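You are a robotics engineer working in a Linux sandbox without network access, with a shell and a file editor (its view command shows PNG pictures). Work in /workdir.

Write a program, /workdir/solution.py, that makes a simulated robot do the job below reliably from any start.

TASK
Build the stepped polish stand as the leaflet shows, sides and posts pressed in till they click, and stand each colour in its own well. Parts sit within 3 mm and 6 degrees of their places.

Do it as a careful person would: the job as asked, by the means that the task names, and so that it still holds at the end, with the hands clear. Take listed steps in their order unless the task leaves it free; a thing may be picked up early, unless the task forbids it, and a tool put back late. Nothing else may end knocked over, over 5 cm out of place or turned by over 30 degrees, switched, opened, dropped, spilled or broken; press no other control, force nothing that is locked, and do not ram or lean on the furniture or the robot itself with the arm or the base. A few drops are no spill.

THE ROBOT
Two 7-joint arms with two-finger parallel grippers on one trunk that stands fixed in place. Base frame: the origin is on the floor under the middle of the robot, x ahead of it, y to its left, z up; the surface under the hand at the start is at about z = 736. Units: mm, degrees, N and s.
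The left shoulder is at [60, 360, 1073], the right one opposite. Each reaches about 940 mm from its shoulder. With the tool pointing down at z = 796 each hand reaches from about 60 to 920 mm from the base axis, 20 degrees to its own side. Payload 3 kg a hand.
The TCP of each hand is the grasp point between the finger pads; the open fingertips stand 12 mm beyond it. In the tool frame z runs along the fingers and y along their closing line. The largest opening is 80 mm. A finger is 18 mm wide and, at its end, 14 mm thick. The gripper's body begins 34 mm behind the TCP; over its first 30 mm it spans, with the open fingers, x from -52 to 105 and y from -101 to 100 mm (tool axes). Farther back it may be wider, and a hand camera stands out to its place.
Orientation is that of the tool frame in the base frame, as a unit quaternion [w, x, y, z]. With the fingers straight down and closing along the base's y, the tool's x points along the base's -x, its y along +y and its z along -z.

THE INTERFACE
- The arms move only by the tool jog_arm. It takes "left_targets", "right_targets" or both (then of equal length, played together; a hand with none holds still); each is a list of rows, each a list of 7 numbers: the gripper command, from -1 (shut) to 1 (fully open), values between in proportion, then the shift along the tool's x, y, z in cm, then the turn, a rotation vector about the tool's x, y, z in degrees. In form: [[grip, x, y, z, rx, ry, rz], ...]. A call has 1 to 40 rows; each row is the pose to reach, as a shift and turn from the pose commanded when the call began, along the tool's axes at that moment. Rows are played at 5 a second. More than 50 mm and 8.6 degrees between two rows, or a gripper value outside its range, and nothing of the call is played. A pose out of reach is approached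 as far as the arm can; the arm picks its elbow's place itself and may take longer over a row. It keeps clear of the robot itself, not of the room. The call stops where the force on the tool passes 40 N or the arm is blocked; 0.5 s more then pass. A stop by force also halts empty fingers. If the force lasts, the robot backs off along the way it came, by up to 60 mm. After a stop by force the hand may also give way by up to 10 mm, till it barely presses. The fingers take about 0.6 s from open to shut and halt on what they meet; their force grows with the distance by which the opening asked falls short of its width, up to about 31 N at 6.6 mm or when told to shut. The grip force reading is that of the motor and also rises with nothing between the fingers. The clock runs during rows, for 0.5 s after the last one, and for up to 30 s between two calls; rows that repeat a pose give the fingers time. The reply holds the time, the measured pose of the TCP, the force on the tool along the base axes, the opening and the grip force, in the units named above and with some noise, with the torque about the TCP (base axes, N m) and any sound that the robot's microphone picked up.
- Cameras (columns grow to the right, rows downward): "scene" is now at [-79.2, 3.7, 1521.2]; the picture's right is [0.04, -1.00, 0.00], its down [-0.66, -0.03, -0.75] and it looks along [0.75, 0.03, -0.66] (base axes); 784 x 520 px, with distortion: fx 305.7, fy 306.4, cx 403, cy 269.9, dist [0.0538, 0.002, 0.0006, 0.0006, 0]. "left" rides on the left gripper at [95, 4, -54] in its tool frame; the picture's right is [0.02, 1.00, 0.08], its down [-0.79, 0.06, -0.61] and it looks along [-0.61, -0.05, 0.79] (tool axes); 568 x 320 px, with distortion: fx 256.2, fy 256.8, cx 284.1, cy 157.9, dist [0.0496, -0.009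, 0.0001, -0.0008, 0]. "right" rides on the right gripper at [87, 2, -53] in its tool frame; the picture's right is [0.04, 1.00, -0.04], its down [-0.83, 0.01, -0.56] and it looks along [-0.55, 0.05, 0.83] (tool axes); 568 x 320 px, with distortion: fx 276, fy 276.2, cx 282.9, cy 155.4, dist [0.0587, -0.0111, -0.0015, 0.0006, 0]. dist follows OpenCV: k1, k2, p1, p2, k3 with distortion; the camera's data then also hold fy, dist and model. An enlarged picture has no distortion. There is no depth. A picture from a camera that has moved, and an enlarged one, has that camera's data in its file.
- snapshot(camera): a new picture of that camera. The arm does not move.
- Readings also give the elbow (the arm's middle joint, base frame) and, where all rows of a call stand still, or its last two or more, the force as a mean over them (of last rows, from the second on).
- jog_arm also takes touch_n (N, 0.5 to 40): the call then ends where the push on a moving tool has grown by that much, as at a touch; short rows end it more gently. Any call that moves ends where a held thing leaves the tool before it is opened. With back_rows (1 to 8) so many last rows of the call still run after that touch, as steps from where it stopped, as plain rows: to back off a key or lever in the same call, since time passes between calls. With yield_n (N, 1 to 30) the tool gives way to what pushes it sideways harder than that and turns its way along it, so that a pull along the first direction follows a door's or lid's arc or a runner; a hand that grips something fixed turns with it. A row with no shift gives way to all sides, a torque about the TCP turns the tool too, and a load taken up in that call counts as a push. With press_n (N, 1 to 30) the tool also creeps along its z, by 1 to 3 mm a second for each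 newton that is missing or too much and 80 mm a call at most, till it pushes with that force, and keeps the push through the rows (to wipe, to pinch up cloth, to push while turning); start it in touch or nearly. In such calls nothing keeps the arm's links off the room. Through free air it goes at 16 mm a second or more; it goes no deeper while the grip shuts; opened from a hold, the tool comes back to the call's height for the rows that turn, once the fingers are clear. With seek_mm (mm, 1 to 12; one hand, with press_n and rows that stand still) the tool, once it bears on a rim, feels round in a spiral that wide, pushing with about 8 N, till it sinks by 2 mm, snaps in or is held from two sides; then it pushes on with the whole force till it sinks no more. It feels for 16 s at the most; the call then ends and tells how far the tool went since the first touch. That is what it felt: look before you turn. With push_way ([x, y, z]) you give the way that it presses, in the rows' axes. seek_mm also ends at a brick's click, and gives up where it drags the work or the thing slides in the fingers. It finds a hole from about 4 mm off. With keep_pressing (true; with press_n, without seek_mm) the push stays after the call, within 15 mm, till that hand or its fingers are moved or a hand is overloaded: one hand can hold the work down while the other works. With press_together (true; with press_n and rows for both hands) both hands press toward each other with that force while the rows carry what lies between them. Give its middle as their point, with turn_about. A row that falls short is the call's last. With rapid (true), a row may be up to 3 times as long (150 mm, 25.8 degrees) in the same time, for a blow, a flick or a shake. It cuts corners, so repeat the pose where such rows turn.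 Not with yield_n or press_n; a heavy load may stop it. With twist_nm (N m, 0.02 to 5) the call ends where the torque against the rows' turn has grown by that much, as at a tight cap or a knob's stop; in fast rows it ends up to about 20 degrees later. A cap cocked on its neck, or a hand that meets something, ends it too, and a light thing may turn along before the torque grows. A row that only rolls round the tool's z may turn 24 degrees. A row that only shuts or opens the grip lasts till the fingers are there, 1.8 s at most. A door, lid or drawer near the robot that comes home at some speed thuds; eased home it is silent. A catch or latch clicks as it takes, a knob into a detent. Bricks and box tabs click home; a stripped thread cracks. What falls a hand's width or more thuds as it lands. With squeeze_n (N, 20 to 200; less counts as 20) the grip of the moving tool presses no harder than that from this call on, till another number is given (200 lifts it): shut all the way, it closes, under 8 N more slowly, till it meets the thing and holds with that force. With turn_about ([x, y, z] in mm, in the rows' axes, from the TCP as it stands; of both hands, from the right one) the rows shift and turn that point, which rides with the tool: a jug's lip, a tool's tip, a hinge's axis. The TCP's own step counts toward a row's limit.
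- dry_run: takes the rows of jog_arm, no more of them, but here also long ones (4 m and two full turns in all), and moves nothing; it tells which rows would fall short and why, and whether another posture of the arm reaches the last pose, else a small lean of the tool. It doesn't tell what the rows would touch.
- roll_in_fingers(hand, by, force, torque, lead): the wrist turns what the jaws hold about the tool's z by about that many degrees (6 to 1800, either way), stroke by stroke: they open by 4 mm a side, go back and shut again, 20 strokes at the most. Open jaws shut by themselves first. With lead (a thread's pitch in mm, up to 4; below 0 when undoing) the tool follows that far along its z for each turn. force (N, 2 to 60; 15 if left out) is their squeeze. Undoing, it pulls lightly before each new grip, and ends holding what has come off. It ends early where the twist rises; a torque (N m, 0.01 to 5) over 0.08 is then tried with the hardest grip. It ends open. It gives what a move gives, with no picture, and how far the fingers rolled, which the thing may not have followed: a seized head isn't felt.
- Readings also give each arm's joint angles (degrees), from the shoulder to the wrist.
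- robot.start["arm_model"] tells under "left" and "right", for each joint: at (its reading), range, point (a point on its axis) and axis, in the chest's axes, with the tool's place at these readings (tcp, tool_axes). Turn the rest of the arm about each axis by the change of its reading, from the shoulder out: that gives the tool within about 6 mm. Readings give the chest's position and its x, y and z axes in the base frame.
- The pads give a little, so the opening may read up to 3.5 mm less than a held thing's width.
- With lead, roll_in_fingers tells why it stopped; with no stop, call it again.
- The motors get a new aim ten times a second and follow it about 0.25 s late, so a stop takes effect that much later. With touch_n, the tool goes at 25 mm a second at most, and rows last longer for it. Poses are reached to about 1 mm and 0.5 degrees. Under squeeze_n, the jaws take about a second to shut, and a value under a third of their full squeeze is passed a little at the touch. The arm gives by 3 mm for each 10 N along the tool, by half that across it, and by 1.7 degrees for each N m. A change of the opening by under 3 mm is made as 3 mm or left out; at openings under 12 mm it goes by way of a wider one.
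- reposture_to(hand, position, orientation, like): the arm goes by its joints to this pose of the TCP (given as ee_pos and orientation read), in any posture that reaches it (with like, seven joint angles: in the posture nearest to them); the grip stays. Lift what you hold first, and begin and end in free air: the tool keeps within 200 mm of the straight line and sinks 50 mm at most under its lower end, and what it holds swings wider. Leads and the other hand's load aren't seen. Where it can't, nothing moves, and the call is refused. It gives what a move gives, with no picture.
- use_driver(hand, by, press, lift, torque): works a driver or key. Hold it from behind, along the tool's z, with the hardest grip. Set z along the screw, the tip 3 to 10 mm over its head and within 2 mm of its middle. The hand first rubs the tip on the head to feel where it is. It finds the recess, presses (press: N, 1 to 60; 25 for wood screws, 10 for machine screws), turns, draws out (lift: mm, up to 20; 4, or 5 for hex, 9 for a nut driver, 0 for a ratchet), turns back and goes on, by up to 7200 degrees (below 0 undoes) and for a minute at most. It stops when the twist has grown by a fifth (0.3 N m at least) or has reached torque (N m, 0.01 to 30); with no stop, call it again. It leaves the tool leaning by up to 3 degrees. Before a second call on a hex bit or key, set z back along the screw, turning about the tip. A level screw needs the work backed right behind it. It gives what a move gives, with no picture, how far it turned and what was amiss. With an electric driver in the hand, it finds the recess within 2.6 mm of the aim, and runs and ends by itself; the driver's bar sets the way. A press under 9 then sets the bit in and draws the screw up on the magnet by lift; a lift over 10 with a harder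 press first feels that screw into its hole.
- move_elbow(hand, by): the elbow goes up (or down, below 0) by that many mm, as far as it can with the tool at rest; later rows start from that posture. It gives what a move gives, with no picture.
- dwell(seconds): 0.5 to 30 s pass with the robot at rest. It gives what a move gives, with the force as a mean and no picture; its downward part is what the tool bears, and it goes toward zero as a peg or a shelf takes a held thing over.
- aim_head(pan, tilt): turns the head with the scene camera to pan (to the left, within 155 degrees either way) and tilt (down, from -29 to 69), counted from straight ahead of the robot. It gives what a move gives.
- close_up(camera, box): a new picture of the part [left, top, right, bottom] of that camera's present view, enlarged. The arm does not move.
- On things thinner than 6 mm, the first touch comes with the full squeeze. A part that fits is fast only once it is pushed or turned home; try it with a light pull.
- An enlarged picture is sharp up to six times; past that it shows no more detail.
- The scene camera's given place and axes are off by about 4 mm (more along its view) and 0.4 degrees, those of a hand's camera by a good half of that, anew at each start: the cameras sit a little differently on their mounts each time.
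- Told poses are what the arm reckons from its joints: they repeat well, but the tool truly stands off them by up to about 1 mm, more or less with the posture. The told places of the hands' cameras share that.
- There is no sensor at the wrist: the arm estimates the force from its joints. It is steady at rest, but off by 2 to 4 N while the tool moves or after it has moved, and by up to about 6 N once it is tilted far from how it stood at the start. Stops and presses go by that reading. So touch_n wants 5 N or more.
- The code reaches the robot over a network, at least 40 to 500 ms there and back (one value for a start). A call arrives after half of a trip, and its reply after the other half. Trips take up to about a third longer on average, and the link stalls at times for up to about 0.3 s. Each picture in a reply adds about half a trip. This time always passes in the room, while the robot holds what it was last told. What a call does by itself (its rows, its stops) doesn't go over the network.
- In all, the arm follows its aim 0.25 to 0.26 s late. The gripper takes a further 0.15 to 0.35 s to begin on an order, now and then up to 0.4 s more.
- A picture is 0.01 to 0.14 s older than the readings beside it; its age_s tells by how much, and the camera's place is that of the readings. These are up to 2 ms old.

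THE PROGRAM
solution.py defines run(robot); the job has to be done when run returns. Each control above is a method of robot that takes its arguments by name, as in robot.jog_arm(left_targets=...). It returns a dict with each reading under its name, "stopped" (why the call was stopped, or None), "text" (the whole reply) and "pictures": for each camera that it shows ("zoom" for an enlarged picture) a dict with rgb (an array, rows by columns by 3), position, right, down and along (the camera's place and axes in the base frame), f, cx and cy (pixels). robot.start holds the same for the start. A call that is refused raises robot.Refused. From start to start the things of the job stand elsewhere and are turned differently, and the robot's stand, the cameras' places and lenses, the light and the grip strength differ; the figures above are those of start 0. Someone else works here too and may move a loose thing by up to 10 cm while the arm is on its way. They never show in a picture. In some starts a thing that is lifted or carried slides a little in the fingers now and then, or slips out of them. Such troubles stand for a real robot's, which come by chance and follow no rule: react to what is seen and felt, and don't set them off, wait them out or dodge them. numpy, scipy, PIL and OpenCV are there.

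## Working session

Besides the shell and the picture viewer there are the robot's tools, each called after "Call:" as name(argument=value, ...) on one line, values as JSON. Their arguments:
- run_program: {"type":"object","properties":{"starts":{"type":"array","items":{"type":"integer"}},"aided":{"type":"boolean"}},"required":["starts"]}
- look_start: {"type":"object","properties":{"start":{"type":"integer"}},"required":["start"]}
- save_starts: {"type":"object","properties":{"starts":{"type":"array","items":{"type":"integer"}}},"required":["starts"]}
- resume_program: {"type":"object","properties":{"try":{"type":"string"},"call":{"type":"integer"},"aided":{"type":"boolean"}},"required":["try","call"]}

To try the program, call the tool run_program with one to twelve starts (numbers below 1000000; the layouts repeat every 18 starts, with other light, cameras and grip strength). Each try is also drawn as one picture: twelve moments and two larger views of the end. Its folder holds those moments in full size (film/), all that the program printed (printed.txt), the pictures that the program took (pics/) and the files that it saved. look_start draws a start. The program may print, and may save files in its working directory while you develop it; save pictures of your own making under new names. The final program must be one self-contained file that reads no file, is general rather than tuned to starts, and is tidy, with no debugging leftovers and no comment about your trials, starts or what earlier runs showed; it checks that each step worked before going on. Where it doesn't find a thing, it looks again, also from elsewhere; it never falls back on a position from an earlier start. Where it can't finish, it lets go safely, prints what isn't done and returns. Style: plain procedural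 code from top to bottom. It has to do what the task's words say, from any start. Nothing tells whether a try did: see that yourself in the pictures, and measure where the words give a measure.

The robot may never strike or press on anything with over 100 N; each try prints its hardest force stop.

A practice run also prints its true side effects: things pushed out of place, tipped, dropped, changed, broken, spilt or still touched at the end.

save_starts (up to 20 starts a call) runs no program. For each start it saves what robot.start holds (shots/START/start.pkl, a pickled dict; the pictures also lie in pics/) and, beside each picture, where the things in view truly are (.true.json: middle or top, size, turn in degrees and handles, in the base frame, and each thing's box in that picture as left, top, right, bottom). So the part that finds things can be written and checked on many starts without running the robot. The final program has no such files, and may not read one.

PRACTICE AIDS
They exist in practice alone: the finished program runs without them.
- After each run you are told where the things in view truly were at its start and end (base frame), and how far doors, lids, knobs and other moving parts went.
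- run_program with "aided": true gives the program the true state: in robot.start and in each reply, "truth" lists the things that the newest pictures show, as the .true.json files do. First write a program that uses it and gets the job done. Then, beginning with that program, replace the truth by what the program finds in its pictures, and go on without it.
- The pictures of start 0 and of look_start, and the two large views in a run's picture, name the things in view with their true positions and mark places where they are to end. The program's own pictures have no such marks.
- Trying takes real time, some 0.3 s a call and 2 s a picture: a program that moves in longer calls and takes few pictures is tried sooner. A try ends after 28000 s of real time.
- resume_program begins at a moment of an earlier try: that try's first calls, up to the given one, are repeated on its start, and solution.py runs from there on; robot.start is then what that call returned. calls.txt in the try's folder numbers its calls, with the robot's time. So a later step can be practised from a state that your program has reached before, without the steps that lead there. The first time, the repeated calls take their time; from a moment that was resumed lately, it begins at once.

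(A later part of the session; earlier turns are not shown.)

```bash
cd /workdir/dev && cat src/c_motion.py src/d_survey.py
```

```text
# ---------------------------------------------------------------- the arms: reach and room

SHOULDER = {'left': np.array([60.0, 360, 1073]), 'right': np.array([60.0, -360, 1073])}
OWN_SIDE = {'left': 1, 'right': -1}
OTHER = {'left': 'right', 'right': 'left'}
DOWN = turn(Y, 180)
AMPLE = 25  # more room than this is not looked for


class Setback(Exception):
    """A step did not go as planned; it may be tried again."""


def wrist_of(hand, T):
    """Where the last link ends, and where the wrist is when it points at the shoulder."""
    link = T[:3, 3] - 207 * T[:3, 2]
    inward = SHOULDER[hand] - link
    return link, link + 88 * unit(inward - (inward @ T[:3, 2]) * T[:3, 2])


def spare_reach(hand, T):
    return 719 - np.linalg.norm(wrist_of(hand, T)[1] - SHOULDER[hand])


def drawn_in(hand, T, by=0.0):
    """The pose, brought nearer to the shoulder by so much, and further if out of reach."""
    inward = (SHOULDER[hand] - T[:3, 3]) * (1, 1, 0)
    T = shift(np.clip(np.linalg.norm(inward) - 430, 0, by) * unit(inward)) @ T
    return shift(1.1 * max(0, 3 - spare_reach(hand, T)) * unit(inward)) @ T


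def attitude(hand, T):
    """The tool's lean from upright, as a rotation vector, and its roll against the arm."""
    lean = unit(np.array([T[1, 2], -T[0, 2], 0])) * np.degrees(np.arccos(np.clip(-T[2, 2], -1, 1)))
    yaw = bearing(-(turn(-lean) @ T)[:3, 0])
    middle = -45 * OWN_SIDE[hand]  # of the last joint's range
    return lean, wrapped(yaw - bearing(T[:3, 3] - SHOULDER[hand]) - middle)


def from_attitude(hand, position, lean, roll):
    yaw = roll + bearing(position - SHOULDER[hand]) - 45 * OWN_SIDE[hand]
    return shift(position) @ turn(lean) @ turn(Z, yaw) @ DOWN


def wrist_joints(hand, T):
    """The wrist's downward bend, and the last joint's turn from its middle, with the elbow up."""
    reach = wrist_of(hand, T)[1] - SHOULDER[hand]
    length, level = np.linalg.norm(reach), unit(np.cross(Z, reach))
    droop = np.degrees(np.arccos(min(1, (length ** 2 + 393 ** 2 - 327 ** 2) / (786 * length)))) + 12
    bend = np.degrees(np.arcsin(apply(turn(level, droop + 90), reach) @ T[:3, 2] / length))
    forearm = apply(turn(level, droop * min(1, 1.2 - max(0, reach @ T[:3, 2] / length))), reach)
    return bend, wrapped(bearing(-forearm @ T[:3, :3]) + 45 * OWN_SIDE[hand])


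def strain(hand, T):
    """How near the arm is to the ends of its range at that pose; inf if beyond them."""
    spare = spare_reach(hand, T)
    if spare < 3:
        return np.inf
    bend, roll = wrist_joints(hand, T)
    if bend < -14 or abs(roll) > 158:
        return np.inf
    return 3 * np.exp(-spare / 20) + (max(0, abs(roll) - 110) / 30) ** 2 + (max(0, 18 - bend) / 18) ** 2


def obstacles(*left_out):
    """Points on all known parts but those given."""
    clouds = [points_of(part.kind, part.T) for part in job.parts if part not in left_out]
    return np.vstack([np.zeros((1, 3))] + clouds)


def headroom(boxes, T):
    """How high the lowest corner of boxes at that pose is over the table."""
    return T[2, 3] + (boxes * T[2, :3]).min(1).sum(1).min() - job.floor


def room_for(boxes, T, cloud):
    """The distance from boxes at that pose to the cloud's points and to the table."""
    local = (cloud - T[:3, 3]) @ T[:3, :3]
    near = ((local > boxes[:, 0].min(0) - AMPLE) & (local < boxes[:, 1].max(0) + AMPLE)).all(1)
    return min(AMPLE, gap_to(boxes, local[near]), headroom(boxes, T))


def clearance(hand, T, opening, cloud, load=None):
    """The room round the hand, the wrist and the load, which is a kind and its pose in the tool."""
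    boxes = hand_boxes(hand, opening)
    boxes[BODY] += [[-3], [3]]
    link, wrist = wrist_of(hand, T)
    sideways, forearm = np.cross(T[:3, 2], unit(wrist - link)), unit(SHOULDER[hand] - wrist)
    balls = np.array([link, link - 50 * T[:3, 2]] + [wrist + a * sideways + b * forearm
                                                     for a in (-65, 0, 65) for b in (0, 90)])
    squares = (cloud * cloud).sum(1) - 2 * balls @ cloud.T + (balls * balls).sum(1)[:, None]
    room = min(room_for(boxes, T, cloud), headroom(boxes[BODY], T) - 6,
               min(np.sqrt(abs(squares.min())), balls[:, 2].min() - job.floor) - 62)
    return min(room, room_for(boxes_of(load[0]), T @ load[1], cloud)) if load else room


def between(A, B, distance, angle):
    """Poses on the straight way from A to B, at most so far apart; A itself is left out."""
    step = step_between(A, B)
    length, bend = apart(A, B)
    count = int(np.ceil(max(length / distance, bend / angle, 0.1)))
    return [A @ from_step(step * k / count) for k in range(1, count + 1)]


def swing(hand, A, B):
    """Poses from A to B that roll the way that the last joint allows."""
    (lean0, roll0), (lean1, roll1) = attitude(hand, A), attitude(hand, B)
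    shares = np.linspace(0, 1, int(abs(roll1 - roll0) / 45) + 3)[1:]
    return [from_attitude(hand, A[:3, 3] + k * (B[:3, 3] - A[:3, 3]), lean0 + k * (lean1 - lean0),
                          roll0 + k * (roll1 - roll0)) for k in shares]


def route(hand, A, B, opening, cloud, load=None):
    """A clear way from A to B, up, in, across, out and down, as a list of legs; or None."""
    ends = [(T[:3, 3], clearance(hand, T, opening, cloud, load) - 1.5) for T in (A, B)]
    low = min(A[2, 3], B[2, 3])
    options = itertools.product((0, 35, 70, 110, 150, 200, 260), (0, 70, 160), (0, 70, 160))
    options = sorted(options, key=lambda o: 2 * abs(o[0] - 70 * bool(load)) + o[1] + o[2])
    for wanted, (rise, back_a, back_b) in itertools.product((22, 14, 7), options):
        a, b = (shift(0, 0, max(0, low + rise - T[2, 3])) @ T for T in (A, B))
        inner_a, inner_b = drawn_in(hand, a, back_a), drawn_in(hand, b, back_b)
        legs = [[drawn_in(hand, a)], [inner_a], swing(hand, inner_a, inner_b),
                [drawn_in(hand, b)], [B]]
        corners = [A] + [T for leg in legs for T in leg]
        poses = (T for P, Q in zip(corners, corners[1:]) for T in between(P, Q, 12, 5))
        if all(clearance(hand, T, opening, cloud, load)
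               >= min(wanted, *(room + 0.06 * max(0, np.linalg.norm(T[:3, 3] - at) - 60)
                                for at, room in ends))
               and spare_reach(hand, T) > 2 for T in poses):
            return [leg for before, leg in zip([[A]] + legs, legs)
                    if len(leg) > 1 or apart(before[-1], leg[0])[0] > 0.01]
    return None


# ---------------------------------------------------------------- the arms: moving

def rows_for(hand, poses, opening):
    """The rows that lead through the poses; their turns go on counting past a half turn."""
    rows, before = [], np.zeros(6)
    for T in poses:
        step = step_between(job.aim[hand], T)
        if np.linalg.norm(step[3:] - before[3:]) > 180:
            step[3:] -= 360 * unit(step[3:])
        rows.append([min(opening / 40 - 1, 1), *(step[:3] / 10).tolist(), *step[3:].tolist()])
        before = step
    return rows


def in_reach(hand, poses):
    try:
        reply = job.robot.dry_run(**{hand + '_targets': rows_for(hand, poses, job.opening[hand])})
    except job.robot.Refused:
        return False
    return 'fall short' not in reply['text']


def feel_grip():
    """Make sure that a held part is still between the fingers, and bring its pose up to date."""
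    held = job.held
    if held and abs(finger_gap(held.hand) - held.width) > 3:
        note('LOST', finger_gap(held.hand), held.width)
        job.held = None
        job.parts.remove(held.part)
        raise Setback('the %s is not in the fingers' % held.part.kind)
    if held:
        held.part.T = tool_pose(held.hand) @ inverse(held.T)


def play(hand, poses, opening=None, **options):
    """Run the hand through poses that lie a row apart."""
    if opening is not None:
        job.opening[hand] = float(opening)
    for first in range(0, len(poses), 40):
        batch = poses[first:first + 40]
        rows = rows_for(hand, batch, job.opening[hand])
        job.reply = job.robot.jog_arm(**{hand + '_targets': rows}, **options)
        for l in job.reply['text'].split('\n'):
            if 'heard' in l and 'snap' not in l: note('HEARD', l)
        job.clicked |= 'snap' in job.reply['text']
        cut_short = job.reply['stopped'] or 'out of reach' in job.reply['text']
        job.aim[hand] = tool_pose(hand) if cut_short else batch[-1]
        feel_grip()
        if cut_short:
            raise Setback(job.reply['stopped'] or 'the %s arm fell short' % hand)


def move(hand, goal, pace=12, opening=None, **options):
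    """Go straight to a pose, by so many mm a row."""
    return play(hand, between(job.aim[hand], goal, pace, min(pace * 2, 8)), opening, **options)


def set_fingers(hand, opening):
    play(hand, [job.aim[hand]], opening)


def follow(hand, legs, opening=None):
    poses = [job.aim[hand]]
    for leg in legs:
        for T in leg:
            poses += between(poses[-1], T, 32, 8)
        poses.append(poses[-1])  # a pause, so that the corner is not cut
    play(hand, poses[1:], opening)
    distance, angle = apart(job.aim[hand], tool_pose(hand))
    if distance > 2 or angle > 1:
        job.aim[hand] = tool_pose(hand)
    if distance > 6 or angle > 3:
        raise Setback('the %s hand did not arrive' % hand)


def travel(hand, goal, opening=None):
    """Take the hand, with what it holds, to a pose in free air."""
    held = job.held if job.held and job.held.hand == hand else None
    width = finger_gap(hand) if opening is None else opening
    legs = route(hand, job.aim[hand], goal, width, obstacles(held and held.part),
                 held and (held.part.kind, inverse(held.T)))
    if legs is None:
        raise Setback('there is no clear way for the %s hand' % hand)
    follow(hand, legs, opening)


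def winding(hand):
    """How far the arm is twisted about itself."""
    return max(map(abs, job.reply[hand + '_joint angles'][0:5:2]))


def park(hand):
    """Take the hand out of the other one's way and the head camera's view, and unwind the arm."""
    goal = shift(SHOULDER[hand]) @ turn(Z, job.pan + 10 * OWN_SIDE[hand]) @ shift(490, 0, -10) @ DOWN
    if apart(job.aim[hand], goal)[0] < 8:
        return
    raised = drawn_in(hand, shift((goal - job.aim[hand])[2, 3] * Z) @ job.aim[hand], 100)
    wound_up = winding(hand) > 100
    travel(hand, raised if wound_up else goal)
    if wound_up or winding(hand) > 55:
        x, y, z, w = Rotation.from_matrix(goal[:3, :3]).as_quat().tolist()
        job.reply = job.robot.reposture_to(hand=hand, position=goal[:3, 3].tolist(),
                                           orientation=[w, x, y, z], like=[0, 0, 0, 130, 0, 55, 0])
        note('REPOSTURE', wound_up)
        job.aim[hand] = tool_pose(hand)


def park_both():
    for hand in sorted(HANDS, key=lambda hand: job.aim[hand][2, 3]):
        park(hand)


def viewpoint(hand, point, roll, height):
    """A pose, that high over a point, from which the hand's camera looks at it."""
    outward = unit((point - SHOULDER[hand]) * (1, 1, 0))
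    T = from_attitude(hand, point + height * Z, 18 * np.cross(outward, Z), roll)
    camera = T @ job.mount[hand]
    aimed_at = camera[:3, 3] + camera[:3, 2] * (point[2] - camera[2, 3]) / camera[2, 2]
    return drawn_in(hand, drawn_in(hand, shift(point - aimed_at) @ T), 15)


# ---------------------------------------------------------------- the stand and its places

KIT = {'ledge': 3, 'sign': 1, 'bottle': 12, 'side': 2, 'post': 2}
CLICKS = ('side', 'post')


def leaflet_steps():
    """The places to fill, as one list for each step of the leaflet."""
    def slot(name, kind, *offset, on=None):
        return Record(name=name, kind=kind, offset=np.array(offset, float), on=on, part=None,
                      colour=None)

    ends, tiers = (('left', 1), ('right', -1)), ('bottom', 'middle', 'top')
    sides = [slot(end + ' side', 'side', GROOVE_X, s * GROOVE_Y, SEAT_FLOOR) for end, s in ends]
    posts = [slot(end + ' post', 'post', SOCKET_X, s * SOCKET_Y, SEAT_FLOOR) for end, s in ends]
    sign = [slot('sign', 'sign', SOCKET_X, 0, SEAT_FLOOR + FORK_FLOOR)]
    ledges = [slot(tier + ' ledge', 'ledge', GROOVE_X + x, 0, SEAT_FLOOR + z)
              for tier, (x, z) in zip(tiers, STEPS)]
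    rows = [[slot('bottle %d of the %s' % (k + 1, ledge.name), 'bottle', 0, y, WELL_FLOOR, on=ledge)
             for k, y in enumerate(WELLS_Y)] for ledge in ledges[::-1]]
    return [sides, posts, sign, ledges] + rows


def seat_of(slot):
    return (slot.on.part if slot.on else job.base).T @ shift(slot.offset * job.scale)


def stand():
    return [job.base] + [part for part in job.parts if part.placed]


def loose(kinds=KIT):
    return [part for part in job.parts if part.kind in kinds and not part.placed]


def missing(kind):
    return KIT[kind] - sum(part.kind == kind for part in job.parts)


def empty(slots):
    return [slot for slot in slots if slot.part is None]


def upright(part):
    return part.T[2, 2] > 0.99


def on_mat(x, y, z=0.0):
    return apply(job.mat, np.array([x, y, z]))


# ---------------------------------------------------------------- getting to know the work

# The rounds of a search: whether fallen parts are looked for, and the further looks that each
# hand takes for it, as a place on its half of the mat and the hand's roll.
SEARCHES = ((False, ((0, 270, 30), (40, 250, 125))),
            (True, ((40, 40, 100), (-130, 270, 125), (-130, 60, 70), (0, 120, -80))),
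            (True, ()))


def look_at(hand, point, roll, height):
    park(OTHER[hand])
    travel(hand, viewpoint(hand, point, -roll * OWN_SIDE[hand], height), 80)
    return snapshot(hand)


def get_bearings():
    """Find the base and the leaflet, and calibrate the three cameras on the base."""
    park_both()
    job.parts, job.wide = [], snapshot('scene')
    job.base, view = find_base(job.wide)
    if job.base is None:
        raise Setback('the base was not found')
    job.parts, job.mat = [job.base], job.base.T
    look_at_leaflet()
    views = [look_at(hand, on_mat(0, 0), roll, 240) for hand in HANDS for roll in (115, -75)]
    if calibrate(job.base, [view] + views) < 0.7:
        raise Setback('the pictures of the base do not agree')
    job.mat = job.base.T
    job.grasps = {kind: grasps_of(kind) for kind in KIT}


def colour_of(part, points, views):
    """The colour that the head's camera sees at points of a part; None if they are hidden."""
    for view in views:
        pixels = project(view, points)
        seen = in_picture(view, pixels) & ~hidden(points, view, part)
        if view.camera == 'scene' and seen.mean() > 0.6:
            return np.median(view.image[cells(view, pixels[seen])], 0)
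    return None


def disc(radius):
    return np.vstack([ring(0, 0, share * radius, 10)[:, :3] for share in (0.3, 0.65, 1)])


def look_at_leaflet():
    """Find the leaflet, and note the colour that its view from above shows in each well."""
    park_both()
    view = close_up(job.wide, np.array([on_mat(130, -370), on_mat(130, 370), on_mat(420, 0, 280)]))
    job.parts = [part for part in job.parts if part.kind != 'leaflet']
    leaflet = find_leaflet(view)
    if leaflet is None:
        raise Setback('the leaflet was not found')
    job.parts.append(leaflet)
    for slot in job.slots:
        if slot.on and slot.colour is None and len(job.parts) > 2:
            x, y, _ = (slot.on.offset + slot.offset + disc(5)).T
            slot.colour = colour_of(leaflet, apply(leaflet.T, on_chart(x, y)), [view])


def look_from_head():
    """Close pictures of the mat's middle, right and left, with the hands out of the way."""
    park_both()
    return [close_up(job.wide, apply(job.mat, grid((-185, 100), (y - 170, y + 170), (0, 225))))
            for y in (0, -270, 270)]


def follow_stand(views):
    """Bring the stand's pose up to date, also if it has been moved."""
    known = job.base.T
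    score = refit(stand(), views)
    if score < 0.55:
        near = [shifted(known @ turn(Z, yaw), (120, 120, 0), 5) for yaw in range(-30, 31, 3)]
        carry_along(stand(), best_poses('base', np.concatenate(near), views[0], 5, 1)[0])
        score = refit(stand(), views)
    note('stand from head', score, step_between(known, job.base.T))
    if score < 0.45:
        carry_along(stand(), known)
        raise Setback('the stand was not found')


def is_seated(slot, view):
    """Fit a placed part to the picture, and tell whether that shows it in its seat."""
    part, seat = slot.part, seat_of(slot)
    if part.kind == 'sign':  # it can lie anywhere along its forks
        along = np.array([seat @ shift(0, y, 0) for y in range(-30, 31)])
        seat = best_poses('sign', along, view, 1.2, 1)[0]
    part.T = seat
    score = fit([part], [view], seat, (1, 1, 0.5, 0.5, 0.5, 0.5))
    distance, angle = apart(seat, part.T)
    if view.camera != 'scene' or distance > 1.2 or score < 0.5 or part.kind == 'sign': note('after', score, step_between(seat_of(slot), part.T), view.camera, slot.name)
    return distance < 2.5 and angle < 5 and not refuted([part], [view], 0.65)


def check_stand(view):
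    """Whether every placed part is seen in its seat, by the head or else by a hand.

    If not, the last one that was placed of them counts as loose again; it may hide the others.
    """
    bearers = [slot.on for slot in job.slots if slot.part]
    doubted = [slot for slot in job.slots if slot.part and slot.kind not in CLICKS
               and slot not in bearers and not is_seated(slot, view)]
    if doubted:
        hand = min(HANDS, key=lambda hand: np.linalg.norm(job.base.T[:3, 3] - SHOULDER[hand]))
        view = look_at(hand, job.base.T[:3, 3] + 70 * Z, -45, 210)
        look_at_stand(view)
        doubted = [slot for slot in doubted if not is_seated(slot, view)]
    if doubted:
        slot = max(doubted, key=lambda slot: slot.filled_at)
        note('UNSEATED', slot.name, len(doubted))
        slot.part.placed, slot.part = False, None
    return not doubted


def search(views):
    """Forget the loose parts that have left their places, and look for all that is missing."""
    held = job.held and job.held.part
    job.parts = [part for part in job.parts
                 if part not in loose() or part is held or not is_gone(part, views)]
    for fallen, lookouts in SEARCHES:
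        if not any(map(missing, KIT)):
            break
        views = views + [look_at(hand, on_mat(x, y * OWN_SIDE[hand]), roll, 260) for hand in HANDS
                         if not held or hand != job.held.hand for x, y, roll in lookouts]
        for kind in filter(missing, KIT):
            find(kind, views, fallen)
        note('missing', {kind: missing(kind) for kind in KIT if missing(kind)})


def survey():
    """Bring all that is known of the table up to date."""
    views = look_from_head()
    follow_stand(views)
    search(views)
    while not (job.held or any(map(missing, KIT)) or check_stand(views[0])):
        search(views)
    for bottle in loose(['bottle']):
        if bottle.colour is None and upright(bottle):
            top = apply(bottle.T, (disc(6) + CAP_TOP * Z) * job.scale)
            bottle.colour = colour_of(bottle, top, views)
    job.floor, job.disturbed = job.mat[2, 3] - 9, False


def shades(things):
    """Tinge and lightness of the things' colours, each against that of all; nan if not seen."""
    logs = np.log([[np.nan] * 3 if thing.colour is None else thing.colour + 12 for thing in things])
    logs -= np.nanmean(logs, 0)
    light = logs.mean(1, keepdims=True)
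    return np.c_[(logs - light) / np.nanstd(logs - light), light / np.nanstd(light)]


def parts_for(slot):
    """The loose parts that belong in a place."""
    if slot.kind != 'bottle':
        return loose([slot.kind])
    wells, bottles = ([x for x in things if x.kind == 'bottle'] for things in (job.slots, job.parts))
    unlike = np.nan_to_num(((shades(wells)[:, None] - shades(bottles)) ** 2).sum(-1))
    return [bottles[b] for w, b in zip(*linear_sum_assignment(unlike))
            if wells[w] is slot and not bottles[b].placed and bottles[b].colour is not None]


def begin(robot):
    vars(job).clear()
    job.robot, job.reply, job.pan = robot, robot.start, robot.start['head pan, tilt'][0]
    job.correction = {camera: np.eye(4) for camera in CAMERAS}
    job.offset = {camera: np.zeros(3) for camera in CAMERAS}
    job.aim = {hand: tool_pose(hand) for hand in HANDS}
    job.opening = {hand: 80.0 for hand in HANDS}
    job.mount = {hand: inverse(tool_pose(hand)) @ camera_pose(robot.start['pictures'][hand])
                 for hand in HANDS}
    job.parts, job.tried, job.scale, job.clicked = [], [], 1.0, False
    job.held = job.way_back = job.base = job.grasps = None
    job.random, job.steps = np.random.default_rng(0), leaflet_steps()
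    job.slots = sum(job.steps, [])
    job.floor = 940  # nothing on the table is taller; the table itself once the parts are known
```

```bash
cd /workdir/dev && cat src/e_plan.py
```

```text
# ---------------------------------------------------------------- planning a transfer

DEPTH = {'side': 12, 'post': 12, 'sign': 16.5, 'ledge': 12, 'bottle': 10}  # from rim to seat
GIVE = {'side': 2.5, 'post': 4, 'sign': 4}  # half the angle by which a part can turn in its holder
LIFT = 26  # takes a part out of its holder
WITHDRAWN = shift(0, 0, -120)  # takes a hand clear of the other one


def grasp_choices(kind, tilt):
    """Where the fingers can close on a part, with the tool so much tilted about their line.

    Each is the TCP's place, the tool's yaw, the width held, the room that the open fingers
    need beside it, how poor a hold it is, and whether the part can be seated that way.
    """
    s, (sin, cos) = job.scale, (np.sin(np.radians(tilt)), np.cos(np.radians(tilt)))
    tips = 12 * cos + 9 * abs(sin)  # how far the fingers reach below the TCP
    if kind == 'side':
        return ([((0, 0, z * s), yaw, 9 * s, 8, cost, abs(tilt) <= 35)
                 for z, cost in ((41, 0), (47, 0.5), (52, 1)) for yaw in (0, 180)]
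                + [((47 * s, y * np.sign(tilt * yaw), 79 * s), yaw, 47 * s, 6, 0.5 + y / 3, False)
                   for y in (0, 9)[:1 + (abs(tilt) >= 35)] for yaw in (90, -90)])
    if kind == 'post':
        return [((0, 0, z * s), yaw, 16 * s, 12, 0, abs(tilt) <= 40)
                for z in (158, 135) for yaw in (0, 90)]
    if kind == 'sign':
        spots = [(0, 36), (-99, 50), (99, 50)] + [(y, 46) for y in range(-90, 91, 30)]
        return [((0, y * s, z * s), yaw, 5 * s, 20, abs(y) / 50 + (z > 36) / 2,
                 abs(tilt) <= 40 and abs(y) <= 90) for y, z in spots for yaw in (90, 270)]
    if kind == 'bottle':
        return [((0, 0, CAP_TOP * s - depth), 0, 17 * s, 6, cost + max(0, tilt) / 25, True)
                for depth, cost in ((13, 0), (6, 2.5))]
    across = [((0, y * s, tips + 1.5), 90, 44 * s, 8, abs(y) / 40, True)
              for y in (0, -30, 30, -60, 60, -102, 102)]
    web = 42 * s - 2 * np.sqrt((15.5 * s) ** 2 - 81)  # with a finger in each of two wells
    return across + [((8 * sin, 0, WELL_FLOOR * s + tips + 0.7), 0, web, 9, 1 + abs(tilt) / 15, True)
                     ] * (abs(tilt) <= 20)


def grasps_of(kind):
    """All the grasps that leave room between the part and the hand's body."""
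    own, found = points_of(kind, np.eye(4)), []
    for hand, tilt in itertools.product(HANDS, range(-60, 61, 10 if kind == 'bottle' else 5)):
        for point, yaw, width, margin, cost, seats in grasp_choices(kind, tilt):
            T = shift(point) @ turn(Z, yaw) @ turn(Y, 180 + tilt)
            foot = inverse(T @ job.mount[hand])[:3, 3]
            seats = seats and (kind != 'post' or abs(foot[1] / foot[2]) < 0.48)
            if gap_to(hand_boxes(hand, width)[BODY], apply(inverse(T), own)) > 3:
                found.append(Record(hand=hand, T=T, width=width, opening=width + margin,
                                    cost=cost + (tilt / 45) ** 2, seats=seats, pinch=False))
    return found


def pinch_sites(kind, T):
    """Where the fingers may close on a part at any pose: a point, the closing line, the width."""
    if kind == 'side':
        return ([((47, 0, 74), X, 47), ((-64, 0, 13), Z, 26), ((-17, 0, 28), Z, 56)]
                + [((x, 0, z), Y, 9) for x, z in ((-58, 14), (0, 14), (58, 14), (58, 74))])
    if kind == 'post':
        return [((0, 0, z), across, 16) for z in range(15, 160, 20) for across in (X, Y)]
    if kind == 'sign':
        return [((0, y, z), across, width) for y in range(-90, 91, 30)
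                for z, across, width in ((27, Z, 54), (10, X, 5), (44, X, 5))]
    if kind == 'ledge':
        return [((x, y, 7), across, width) for y in (-102, -84, -42, 0, 42, 84, 102)
                for x, across, width in ((0, X, 44), (-10, Z, 14), (10, Z, 14))]
    return [((0, 0, z), unit(np.cross(Z, T[2, :3]) + 0.01 * X), 28.5) for z in (12, 25)]


def pinches(kind, T):
    """Grasps from above for a part at that pose; the fingertips stay over its underside."""
    own, up, found = points_of(kind, np.eye(4)), T[2, :3], []
    for (point, across, width), facing, tilt in itertools.product(pinch_sites(kind, T), (1, -1),
                                                                  range(-50, 51, 10)):
        if abs(across @ up) > 0.7:
            continue
        point, width = np.array(point) * job.scale, width * job.scale
        if width > 40 and width * abs(across @ up) < 19:  # the pads are long enough to stay level
            across = unit(across - (across @ up) * up)
        down, pose = unit((across @ up) * across - up), shift(point)
        pose[:3, :3] = np.c_[facing * np.cross(across, down), facing * across, down]
        underside = (own[abs((own - point) @ pose[:3, 0]) < 10] @ up).min()
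        pose = pose @ turn(Y, tilt)
        tips = apply(pose, grid((-9, 9), (-width / 2 - 17, width / 2 + 17), [12]))
        lift = max(0, underside + 0.7 - (tips @ up).min()) / -(down @ up)
        pose = shift(-lift * down) @ pose
        hold = ((tips - point) @ down).max() - lift  # how far the tips pass the closing line
        cost = (tilt / 40) ** 2 + np.linalg.norm(point - own.mean(0)) / 70 + 2 * np.exp(-hold)
        found += [Record(hand=hand, T=pose, width=width, opening=width + 6, cost=cost, seats=False,
                         pinch=True) for hand in HANDS
                  if hold > -1 and gap_to(hand_boxes(hand, width + 6), apply(inverse(pose), own)) > 1]
    return found


def view_barred(grasp, T, cloud):
    """Whether something stands between the hand's camera and the part that it holds at that pose."""
    eye = (T @ grasp.T @ job.mount[grasp.hand])[:3, 3] + 20 * Z
    sight = T[:3, 3] + 40 * Z - eye
    shares = np.clip((cloud - eye) @ sight / (sight @ sight), 0, 0.75)
    return (((cloud - eye - shares[:, None] * sight) ** 2).sum(1) < 100).any()


def spins_of(kind, grasp, taking):
    """Turns that leave a part as it is or that the closing fingers may give it, with their costs."""
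    if taking and grasp.pinch:
        return [(np.eye(4), 0)]
    axis = Z if kind == 'post' else np.cross(grasp.T[:3, 1], Z)
    pivot = shift(grasp.T[:3, 3] * (grasp.width > 20))  # along its rails the foot slides freely
    gives = range(-2, 3) if taking and kind in GIVE else [0]
    return [(turn(Z, 360 * k / SYMMETRY[kind]) @ pivot @ turn(axis, give * GIVE.get(kind, 0))
             @ inverse(pivot), 1.2 * abs(give)) for k in range(SYMMETRY[kind]) for give in gives]


def holds_at(kind, T, cloud, grasps, taking=False):
    """For each of the grasps, the two easiest ways to hold a part at that pose."""
    table = {}
    for grasp in grasps:
        ways = []
        for spin, cost in spins_of(kind, grasp, taking):
            cost += grasp.cost / 2 + strain(grasp.hand, T @ spin @ grasp.T)
            cost += taking and sum(6 * np.exp(-abs((T @ spin @ grasp.T - tried) / (2, 2, 2, 40)).max())
                                   for tried in job.tried)
            room = cost < np.inf and clearance(grasp.hand, T @ spin @ grasp.T, grasp.opening, cloud)
            if room > 1:
                ways.append(Record(cost=cost + 5 / room + 2 * view_barred(grasp, T @ spin, cloud),
                                   spin=spin, opening=grasp.opening + np.clip(room - 3, 0, 3)))
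        if ways:
            table[grasp] = sorted(ways, key=lambda way: way.cost)[:2]
    return table


def ways_to_take(part, cloud, anyhow=False):
    if job.held:
        return {job.held: [Record(cost=0)]}
    grasps = job.grasps[part.kind] + (pinches(part.kind, part.T) if anyhow else [])
    return holds_at(part.kind, part.T, cloud, grasps, True)


def ways_to_seat(slot, cloud, grasps):
    return holds_at(slot.kind, seat_of(slot), cloud, [grasp for grasp in grasps if grasp.seats])


def easiest(table, count=10):
    return sorted(table, key=lambda grasp: table[grasp][0].cost)[:count]


def transfers(part, takes, target, puts, slot=None, heir=None, extra=0.0):
    """The transfers of a part whose grasp suits both ends; they may fill a slot or another hand."""
    return [Record(part=part, grasp=grasp, take=take, put=put, slot=slot, heir=heir, target=target,
                   cost=take.cost + put.cost + extra)
            for grasp in takes if grasp in puts for take in takes[grasp] for put in puts[grasp]]


def direct(part, slot, cloud):
    takes = ways_to_take(part, cloud)
    return transfers(part, takes, seat_of(slot), ways_to_seat(slot, cloud, takes), slot)


def resting_places(kind, cloud):
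    """Free, level places near the robot: on the base, or on the mat in front of the holders."""
    places = []
    for y, x, yaw in itertools.product((0, -45, 45, -90, 90, -160, 160, -240, 240),
                                       (-150, -130, -62, -20), range(0, 360 // SYMMETRY[kind], 30)):
        T = shift(x * job.scale, y * job.scale, 0) @ turn(Z, yaw)
        xs, ys, _ = points_of(kind, T).T / job.scale
        if max(-xs.min(), abs(ys).max()) < 88 and xs.max() < 60:
            T = job.base.T @ shift(BASE_TOP * job.scale * Z) @ T
        elif -164 < xs.min() and xs.max() < 20:
            T = job.mat @ T
        else:
            continue
        if gap_to(boxes_of(kind), apply(inverse(T), cloud[cloud[:, 2] > T[2, 3] + 2])) > 7:
            places.append(T)
    return places


def detours(part, slot, later):
    """Transfers of a part to a place from which it can be seated among the later obstacles."""
    cloud, found = obstacles(part), []
    takes, seats = ways_to_take(part, cloud), ways_to_seat(slot, later, job.grasps[part.kind])
    for count in (10, 100) if takes and seats else ():
        for T in resting_places(part.kind, later):
            puts = holds_at(part.kind, T, cloud, easiest(takes, count))
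            retakes = puts and holds_at(part.kind, T, later, easiest(seats, count))
            if retakes:
                onward = min(plan.cost for plan in transfers(part, retakes, None, seats))
                found += transfers(part, takes, T, puts, extra=onward)
        if len(found) > 20:
            break
    return found


def set_downs(part):
    """Transfers of a part to any place beside the base where it can stand."""
    cloud = obstacles(part)
    takes = ways_to_take(part, cloud)
    return [plan for T in resting_places(part.kind, cloud) if not on_base(part.kind, T)
            for plan in transfers(part, takes, T, holds_at(part.kind, T, cloud, easiest(takes)))]


def clearings(part):
    """Transfers that take away one of the neighbours that bar the way to a part."""
    neighbours = [other for other in loose() if other is not part and upright(other)]
    takes = ways_to_take(part, obstacles(part, *neighbours), True)
    groups = [[other for other in neighbours
               if clearance(grasp.hand, part.T @ takes[grasp][0].spin @ grasp.T, grasp.opening,
                            points_of(other.kind, other.T)) < 5] for grasp in easiest(takes, 40)]
    return [plan for other in min(filter(None, groups), key=len, default=[])
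            for plan in set_downs(other)
            if gap_to(boxes_of(part.kind), points_of(other.kind, inverse(part.T) @ plan.target)) > 110]


def room_between(giver, taker, spin):
    """The least room between two hands at one part, while the one comes and the other goes."""
    T = inverse(spin @ taker.T) @ giver.T
    boxes, room = hand_boxes(taker.hand, taker.opening + 4), AMPLE
    for way in (0, 25, -25, 50, -50, 80, -80):
        if room > 5:
            moved = shift(0, 0, way) @ T if way > 0 else T @ shift(0, 0, way)
            room = min(room, gap_to(boxes, apply(moved, giver.points)))
    return room


def meetings(tools):
    """Poses in mid-air for a part that both tools hold, each from above and from its own side."""
    left, right = (apply(tools[hand], -207 * Z) for hand in HANDS)
    middle, leftward = (tools['left'] + tools['right'])[:3, 3] / 2, unit(left - right)
    ahead, frame = np.cross(leftward, left - middle), shift(middle)
    if np.linalg.norm(left - right) < 270 or np.linalg.norm(ahead) < 60:
        return []
    frame[:3, :3] = np.c_[unit(ahead), leftward, np.cross(unit(ahead), leftward)]
    return [shift(on_mat(-140, 0, z)) @ turn(Z, job.pan + yaw) @ turn(Y, -lean) @ inverse(frame)
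            for z in (170, 230) for yaw in (0, -30, 30) for lean in (0, 20)]


def hand_overs(part, slots=()):
    """Transfers of a part, however it lies, into a good hold of the other hand."""
    kind, cloud, pairs, found = part.kind, obstacles(part), [], []
    takes = ways_to_take(part, cloud, True)
    takers = {grasp: [Record(cost=5 + grasp.cost)] for grasp in job.grasps[kind] + pinches(kind, np.eye(4))
              if -0.3 < grasp.T[2, 0] < 0.7}
    for slot in slots:
        takers.update(ways_to_seat(slot, cloud, job.grasps[kind]))
    for giver in easiest(takes, 30):
        giver.points = np.vstack([skin(*box, 15) for box in hand_boxes(giver.hand, giver.opening + 4)])
        others = [taker for taker in easiest(takers, None) if taker.hand != giver.hand]
        for taker, yaw in itertools.product(others[:120], range(0, 360, max(90, 360 // SYMMETRY[kind]))):
            room = room_between(giver, taker, turn(Z, yaw))
            if room > 5:
                heir = Record(**dict(vars(taker), T=turn(Z, yaw) @ taker.T))
                pairs.append((takers[taker][0].cost + 12 / room, giver, heir))
    for cost, giver, heir in sorted(pairs, key=lambda pair: pair[0] + takes[pair[1]][0].cost):
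        for T in meetings({grasp.hand: grasp.T for grasp in (giver, heir)}) if len(found) < 300 else ():
            effort = sum(strain(grasp.hand, T @ grasp.T) for grasp in (giver, heir))
            if effort < 4 and all(clearance(grasp.hand, T @ grasp.T, grasp.opening, cloud,
                                            (kind, inverse(grasp.T))) > 20 for grasp in (giver, heir)):
                put = Record(cost=cost + effort, spin=np.eye(4), opening=giver.opening + 4)
                found += transfers(part, takes, T, {giver: [put]}, heir=heir)
    return found


def standoff(hand, T, opening, cloud, own):
    """The shift that takes the open hand from a grasp straight out into the clear; or None."""
    both, back, best = np.vstack([cloud, own]), -T[:3, 2], (0.5, None)
    for way in (back, unit(back + Z), Z, unit(back * (1, 1, 0.4))):
        way = unit(way - (way @ T[:3, 1]) * T[:3, 1])
        for distance in (40, 55, 75):
            out = shift(distance * way) @ T
            if spare_reach(hand, out) > 3 and clearance(hand, out, opening, own) > 12:
                rooms = [clearance(hand, P, opening, both) for P in between(T, out, 5, 5)]
                merit = min(rooms) * (1 + min(rooms[-1], 12) / 12)
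                if merit > 1.15 * best[0]:
                    best = merit, shift(distance * way)
                break
    return best[1]


def hover_over(kind, target, tool):
    """Where the tool holds a part, over its place and a little aside, while both are looked at."""
    inward = tool[:3, 1] * np.sign(tool[:3, 1] @ (job.base.T - target)[:3, 3])
    aside = {'side': 22 * inward, 'post': 22 * inward, 'sign': -12 * target[:3, 0],
             'ledge': -5 * target[:3, 0], 'bottle': 0}[kind]
    return shift((DEPTH[kind] + 22) * Z + aside) @ tool


def workable(plan):
    """Complete a transfer with its ways in and out; False if the hand can't go all the way."""
    part, grasp, hand = plan.part, plan.grasp, plan.grasp.hand
    cloud, last = obstacles(part), plan.target @ plan.put.spin @ grasp.T
    hover = hover_over(part.kind, plan.target, last)
    first = lifted = job.aim[hand]
    if gap_to(boxes_of(part.kind), apply(inverse(plan.target), obstacles(part, *stand()))) < 0:
        return False
    if not job.held:
        first = part.T @ plan.take.spin @ grasp.T
        lifted = shift(LIFT * Z) @ first
    if any(spare_reach(hand, T) < 2 or clearance(hand, T, grasp.width, cloud) < 0.5
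           for T in between(first, lifted, 9, 5) + between(last, hover, 8, 5)):
        return False
    plan.way_out = standoff(hand, last, plan.put.opening, cloud, points_of(part.kind, plan.target))
    come = [[]]
    if not job.held:
        plan.way_in = standoff(hand, first, plan.take.opening, cloud, points_of(part.kind, part.T))
        come = plan.way_in is not None and route(hand, job.aim[hand], plan.way_in @ first,
                                                 plan.take.opening, obstacles())
    if plan.way_out is None or not come:
        return False
    carry = route(hand, lifted, hover, grasp.width, cloud, (part.kind, inverse(grasp.T)))
    if not carry:
        return False
    park(OTHER[hand])
    if plan.heir:
        other, met = OTHER[hand], plan.target @ plan.heir.T
        if not in_reach(other, swing(other, job.aim[other], met @ WITHDRAWN) + [met]):
            return False
    return in_reach(hand, sum(come, []) + [first, lifted] + sum(carry, []) + [last, plan.way_out @ last])


def choose(plans):
    plans = sorted(plans, key=lambda plan: plan.cost)
    return next((plan for plan in plans[:20] + plans[20:260:6] if workable(plan)), None)


def on_base(kind, T):
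    return (abs(points_of(kind, inverse(job.base.T) @ T)[:, :2]) < boxes_of('base')[0, 1, :2]).all(1).any()


def options(slots):
    """Lists of transfers that help to fill one of the places, the most direct first."""
    wanted = {slot: parts_for(slot) for slot in slots}
    urgent = [part for part in loose() if on_base(part.kind, part.T)
              or part.kind == slots[0].kind == 'bottle' and part.colour is None]
    for part in [job.held.part] if job.held else urgent:
        own = [slot for slot in slots if part in wanted[slot]]
        for search, slot in itertools.product((direct, detours), own):
            yield search(part, slot, obstacles(part))
        yield set_downs(part)
        yield hand_overs(part, own)
        yield [] if job.held else clearings(part)
    if job.held:
        return
    sides, posts, (sign,) = job.steps[:3]
    for part in parts_for(sign) if len(stand()) == 1 else ():  # sides and posts may bar the way to it
        later = np.vstack([obstacles(part)] + [points_of(s.kind, seat_of(s)) for s in sides + posts])
        if not any(plan.cost < 6 for plan in direct(part, sign, later)):
            yield detours(part, sign, later)
    for search, slot in itertools.product((direct, detours), slots):
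        yield [plan for part in wanted[slot] for plan in search(part, slot, obstacles(part))]
    for part in loose():
        own = [slot for slot in slots if part in wanted[slot]]
        if own:
            yield hand_overs(part, own)
            yield clearings(part)


def next_transfer():
    """What to move next for the present step of the leaflet; the ledges go in from the bottom up."""
    slots = empty(next(filter(empty, job.steps)))
    for plans in options(slots[:1] if slots[0].kind == 'ledge' else slots):
        plan = choose(plans)
        if plan:
            return plan
    raise Setback('no way was found to fetch the ' + slots[0].name)
```

```bash
cd /workdir/dev && cat src/f_work.py
```

```text
# ---------------------------------------------------------------- moving a part

PROBES = 20
PROBE_SPACING = {'side': (0.3, 0.45, 0), 'post': (0.45, 0.45, 0), 'sign': (0.9, 0, 0),
                 'ledge': (0.9, 0.7, 0), 'bottle': (0.8, 0.8, 0)}


def steer(hand, goal, point, **options):
    """Go slowly to a pose, and correct by the readings until a point that rides along is there."""
    move(hand, goal, 5, **options)
    for _ in range(3):
        off = point - apply(tool_pose(hand) @ inverse(goal), point)
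        note('steer', off)
        if max(abs(off) * (1, 1, 0.4)) < 0.3:
            break
        move(hand, shift(np.maximum(0.75 * off, (-9, -9, -1))) @ job.aim[hand], **options)


def lower(hand, by, pace):
    """Lower the hand's aim by so much; gives how far the hand stays behind."""
    height = tool_pose(hand)[2, 3]
    move(hand, shift(-by * Z) @ job.aim[hand], pace)
    note('lower', by, 'lag', tool_pose(hand)[2, 3] - height + by, job.reply[hand + '_force'], [l for l in job.reply['text'].split('\n') if 'heard' in l])
    return tool_pose(hand)[2, 3] - height + by


def grip(part, grasp, goal):
    """Go the last way to a grasp, and close the fingers on the part."""
    hand = grasp.hand
    if grasp.pinch and not job.held:  # feel for what the part lies on
        steer(hand, shift(2 * Z) @ goal, goal[:3, 3] + 2 * Z, touch_n=9)
        lower(hand, -0.3 - lower(hand, 4.5, 1), 3)
    else:
        steer(hand, goal, goal[:3, 3], touch_n=9)
    set_fingers(hand, 0)
    slack = step_between(goal, tool_pose(hand)) * (1, 0, 1, 0, 1, 0)  # the jaws centre the rest
    note('gap', finger_gap(hand), grasp.width, 'slack', slack, job.reply[hand + '_force'])
    if abs(finger_gap(hand) - grasp.width) > 3:
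        raise Setback('the fingers did not close on the ' + part.kind)
    job.held = Record(**dict(vars(grasp), part=part, T=grasp.T @ from_step(slack), origin=part.T))


def take_hold(plan):
    part, hand = plan.part, plan.grasp.hand
    expected, hold = part.T, plan.take.spin @ plan.grasp.T
    job.tried.append(expected @ hold)
    travel(hand, plan.way_in @ expected @ hold, plan.take.opening)
    view = snapshot(hand)
    for other in loose():
        if other is not part and apart(other.T, expected)[0] < 170 and is_gone(other, [view]):
            raise Setback('a %s is no longer where it was' % other.kind)
    score = refit([part], [view], 0.3)
    note('pick look', score, step_between(expected, part.T))
    if score < 0.55 or apart(expected, part.T)[0] > 6:
        if not part.placed:
            job.parts.remove(part)
        raise Setback('the %s does not lie as expected' % part.kind)
    job.way_back = hand, plan.way_in @ part.T @ hold, plan.take.opening
    move(hand, plan.way_in @ part.T @ hold)
    grip(part, plan.grasp, part.T @ hold)
    job.tried.pop()


def slip_guesses(views):
    """Likely poses for the held part if it has slid or turned between the fingers."""
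    held, tool = job.held, tool_pose(job.held.hand)
    slides = shifted(shift(tool[2, :3] * (-10, 0, -10)), (16, 0, 16), 2)
    turns = np.array([turn(Y, angle) for angle in range(-90, 91, 2)])
    poses = (tool @ slides[:, None] @ turns @ inverse(held.T)).reshape(-1, 4, 4)
    for samples, keep in ((20, 1500), (60, 300)):
        poses = poses[np.argsort(-agreement(held.part.kind, poses, views, 2.5, samples))[:keep]]
    return distinct(poses, 4, 8)


def held_merit(views):
    """How well the pictures bear out the held part's pose, each with its camera's small error."""
    part, tool, merit = job.held.part, tool_pose(job.held.hand), 0
    known = part.T
    for view in views:
        fit([part], [view], tool, np.array((2, 2, 2, 1, 1, 1)) / (6 if view.camera in HANDS else 3), (1.2, 0.8))
        hits, shown = edges_confirmed([part], [view], tool[:3, 1])
        part.T, merit = known, merit + hits - 0.5 * shown
    return merit


def look_in_hand():
    """See how the held part lies in the fingers, from the hand and the head; gives the hand's view."""
    held, part, tool = job.held, job.held.part, tool_pose(job.held.hand)
    expected = part.T
    views = [snapshot(held.hand), close_up(job.wide, points_of(part.kind, expected))]
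    fit([part], views[:1], tool, (0.5, 0.3, 0.5, 0.15, 0.5, 0.15), (2, 1.2, 0.8, 0.8))
    results = [(held_merit(views) + 6, part.T)]
    note('in hand', *[x for v in views for h, s in [edges_confirmed([part], [v], tool[:3, 1])] for x in (h / (s + 0.1), s)])
    for part.T in slip_guesses(views):
        fit([part], views, tool, (2, 0.3, 2, 0.15, 2, 0.15))
        if max(apart(expected, part.T)) > 2:
            results.append((held_merit(views) - 0.15 * apart(expected, part.T)[1], part.T))
    part.T = max(results, key=lambda result: result[0])[1]
    note('   slip', np.array([r[0] for r in results]), step_between(tool, part.T @ held.T), 'foot', step_between(expected, part.T)[:3])
    held.T = inverse(part.T) @ tool
    if max(apart(expected, part.T)) > 4:
        raise Setback('the %s has slipped in the fingers' % part.kind)
    return views[0]


def look_at_stand(view):
    """Bring the stand's pose up to date, as this hand sees it, and the calibration with it."""
    known = job.base.T
    score = refit(stand(), [view], 0.3)
    if score < 0.45:
        raise Setback('the stand is no longer where it was')
    moved = step_between(known, job.base.T)
    carry_along(stand(), known @ from_step(moved * (abs(moved) > (1.2, 1.2, 9, 9, 9, 0.35))))
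    job.doubt[:6, :6] += np.diag(np.square([0.3, 0.3, 0, 0, 0, 0.06]) + moved ** 2 / 2)
    sight = Record(parts=stand(), view=view, shift=np.zeros(3), spread=[0.01, 0.01, 0.2])
    adjust(stand(), [sight])
    note('stand', score, moved[[0, 1, 2, 5]], step_between(job.mat, job.base.T)[[0, 1, 2, 5]], job.offset[view.camera], job.scale * 100)


def settle(by):
    """Lower the held part by about so much, until it rests on something."""
    hand = job.held.hand
    lag = lower(hand, by + 2, 2)
    for _ in range(8):
        if lag > 1.5:
            lower(hand, 0.6 - lag, 3)
            return
        lag = max(lag, 0) + lower(hand, 2.5, 1)
    raise Setback('the %s finds nothing to rest on' % job.held.part.kind)


def goes_in(hand, tool, foot):
    """Try the held part in its place, from a pose that has its foot just over the rim.

    A side is tipped so that its front corner goes in first, well inside the groove. That corner
    is drawn to the groove's end before the side is levelled.
    """
    part, entry = job.held.part, tool
    if part.kind == 'side':
        corner = foot @ shift(-70.3 * job.scale, 0, 0)
        entry = corner @ shift(3, 0, 0) @ turn(Y, -2.5) @ inverse(corner) @ tool
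        foot = corner
    steer(hand, entry, foot[:3, 3])
    lag = lower(hand, 5.5, 1)
    if lag < 1.5 and part.kind == 'side':
        overdrawn = shift(-1.7 * foot[:3, 0])
        level = job.aim[hand] @ inverse(entry) @ tool
        move(hand, overdrawn @ shift(-3 * foot[:3, 0]) @ job.aim[hand], 1.5)
        note('slid', job.reply[hand + '_force'], step_between(foot, part.T))
        play(hand, between(job.aim[hand], overdrawn @ level, 1, 0.5) + [level])
        lag = tool_pose(hand)[2, 3] - tool[2, 3] + 5.5
        note('level', lag, job.reply[hand + '_force'], step_between(foot, part.T))
    return lag < 1.5 and lag + lower(hand, 3.5, 1.5) < 2.5


def thread_in(target):
    """Feel the held part past the rim of its place with light touches, and take it to the seat."""
    hand, part, seated = job.held.hand, job.held.part, target @ job.held.T
    rim = depth = DEPTH[part.kind] * job.scale
    move(hand, shift((rim + 6) * Z) @ seated, 6)
    for k in range(PROBES):
        spiral = turn(Z, 137.5 * k)[:3, 0] * PROBE_SPACING[part.kind] * k ** 0.5
        above = shift(target[:3, :3] @ spiral + (rim + 2) * Z)
        entered = goes_in(hand, above @ seated, above @ target)
        note('probe', k, step_between(target, job.held.part.T))
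        if entered:
            note('IN', part.kind, k)
            settle(depth - 7)
            return
        rim = max(depth, part.T[2, 3] - target[2, 3]) if part.kind != 'side' else depth
        lower(hand, job.aim[hand][2, 3] - seated[2, 3] - rim - 5, 3)
    raise Setback('the %s does not go in' % part.kind)


def press_home():
    """Press harder by stages, giving way sideways, until the part clicks; then ease off."""
    hand = job.held.hand
    seated, at_rest = job.aim[hand], np.array(job.reply[hand + '_force'])
    for by in (5, 4, 3, 3, 3, 3, 2, 2, 2):
        force = job.reply[hand + '_force'] - at_rest
        if job.clicked or force[2] > 31:
            break
        move(hand, shift(0.15 * force[0], 0.15 * force[1], -by) @ job.aim[hand], 2)
        note('press', job.reply[hand + '_force'] - at_rest, job.clicked)
    move(hand, seated, 4)
    if not job.clicked:
        raise Setback('the %s did not click' % job.held.part.kind)


def let_go(plan):
    hand = plan.grasp.hand
    job.held, job.way_back = None, (hand, plan.way_out @ job.aim[hand], plan.put.opening)
    back_off()


def place(plan):
    part, slot, held, hand = plan.part, plan.slot, job.held, plan.grasp.hand
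    target, spin = plan.target, plan.put.spin
    travel(hand, hover_over(part.kind, target, target @ spin @ held.T))
    view = look_in_hand()
    if slot:
        look_at_stand(view)
        if slot.on:
            before = slot.on.part.T
            score = fit([slot.on.part], [view], slot.on.part.T, (0.3, 0.3, 0, 0, 0, 0.2), (1.2, 0.8))
            note('ledge', score, step_between(before, slot.on.part.T))
        target = seat_of(slot)
    job.way_back = hand, shift(LIFT * Z) @ target @ spin @ held.T, plan.put.opening
    if slot:
        held.seats = False  # should this fail, the part is set down and taken anew
        job.clicked = False
        thread_in(target @ spin)
        if part.kind in CLICKS:
            press_home()
    else:
        steer(hand, shift(2 * Z) @ target @ spin @ held.T, target[:3, 3] + 2 * Z)
        settle(2)
    part.T = target
    let_go(plan)
    if slot:
        check_seat(part, slot, snapshot(hand))


def check_seat(part, slot, view):
    part.placed, slot.part, slot.filled_at = True, part, job.reply['time_s']
    look_at_stand(view)
    seated = is_seated(slot, view)
    part.T = seat_of(slot)
    if not seated:
        raise Setback('the %s does not look seated' % slot.name)


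def hand_over(plan):
    part, giver, heir = plan.part, job.held, plan.heir
    travel(giver.hand, plan.target @ giver.T)
    look_in_hand()
    ready, opening = part.T @ heir.T @ WITHDRAWN, heir.opening + 4
    travel(heir.hand, ready, opening)
    job.way_back = heir.hand, ready, opening
    move(heir.hand, part.T @ heir.T @ shift(0, 0, -50))
    views = [snapshot(hand) for hand in HANDS]
    before = part.T
    score = fit([part], views, part.T @ giver.T, (1, 1, 1, 1, 1, 1))
    note('meet look', score, step_between(before @ heir.T, part.T @ heir.T))
    if score < 0.45:
        raise Setback('the %s is not held as expected' % part.kind)
    giver.T = inverse(part.T) @ tool_pose(giver.hand)
    grip(part, heir, part.T @ heir.T)
    job.way_back = giver.hand, job.aim[giver.hand] @ WITHDRAWN, plan.put.opening
    back_off()
    park(giver.hand)


def back_off():
    """Draw a hand that is among the parts back into the clear."""
    if job.way_back:
        (hand, goal, opening), job.way_back = job.way_back, None
        if not job.held or job.held.hand != hand:
            set_fingers(hand, opening)
        move(hand, goal, 6)


def transfer(plan):
    g = plan.grasp
    note('PLAN', plan.slot.name if plan.slot else ('pass ' if plan.heir else 'stage ') + plan.part.kind, g.hand, 'cost', plan.cost, 'at', g.T[:3, 3], 'tilt', np.degrees(np.arcsin(np.clip(g.T[2, 0], -1, 1))), 'w', g.width, plan.heir and plan.heir.T[:3, 3])
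    if not job.held:
        take_hold(plan)
        move(plan.grasp.hand, shift(LIFT * Z) @ job.aim[plan.grasp.hand], 5)
        job.way_back = None
    if plan.heir:
        hand_over(plan)
    else:
        place(plan)


# ---------------------------------------------------------------- the job

SETBACKS = 10  # without any progress


def raise_hands():
    back_off()
    for hand in HANDS:
        if job.grasps and job.aim[hand][2, 3] < job.floor + 240:
            travel(hand, drawn_in(hand, shift(0, 0, job.floor + 250 - job.aim[hand][2, 3]) @ job.aim[hand], 60))


def take_stock():
    """Survey the table, and slide the sign along in its forks until it is seen in the middle."""
    (slot,) = job.steps[2]
    for allowed in (1.2, 1.6, 2, 2.4):
        survey()
        off = step_between(slot.part.T, seat_of(slot))[1] if slot.part and not job.held else 0
        if abs(off) < allowed:
            return
        plan = choose(direct(slot.part, slot, obstacles(slot.part)))
        note('SLIDE', off, plan and plan.cost)
        if plan:
            take_hold(plan)
            goal = shift(off * job.base.T[:3, 1]) @ tool_pose(plan.grasp.hand)
            steer(plan.grasp.hand, goal, goal[:3, 3])
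            let_go(plan)
    raise Setback('the sign is not in the middle')


def build():
    """Take stock and go on from there, until a last look shows every part in its place."""
    raise_hands()
    if job.grasps is None:
        get_bearings()
        note('scale', job.scale * 100)
    take_stock()
    while empty(job.slots):
        if any(slot.on and slot.colour is None for slot in job.slots):
            look_at_leaflet()
        plan = next_transfer()
        transfer(plan)
        if plan.slot:
            job.tried = []
        job.disturbed |= plan.grasp.pinch or plan.part.kind == 'bottle' and plan.part.colour is None
        if plan.slot in job.steps[2] or not empty(job.slots) or job.disturbed and not job.held:
            take_stock()
    park_both()


def give_up():
    """Set down what is held and take the hands away, as far as that can be done."""
    def set_down():
        plan = job.held and choose(set_downs(job.held.part))
        if plan:
            transfer(plan)

    for action in (raise_hands, set_down, raise_hands, park_both):
        try:
            action()
        except (Setback, job.robot.Refused) as setback:
            print('While letting go:', setback)


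def run(robot):
    begin(robot)
    setbacks = []  # how many places were empty at each
    while True:
        try:
            build()
            return
        except (Setback, robot.Refused) as setback:
            note('SETBACK', setback)
            setbacks.append(len(empty(job.slots)))
            if setbacks.count(setbacks[-1]) >= SETBACKS:
                print('Stopped:', setback)
                break
    give_up()
    for slot in empty(job.slots):
        print('Not done: the ' + slot.name)
```

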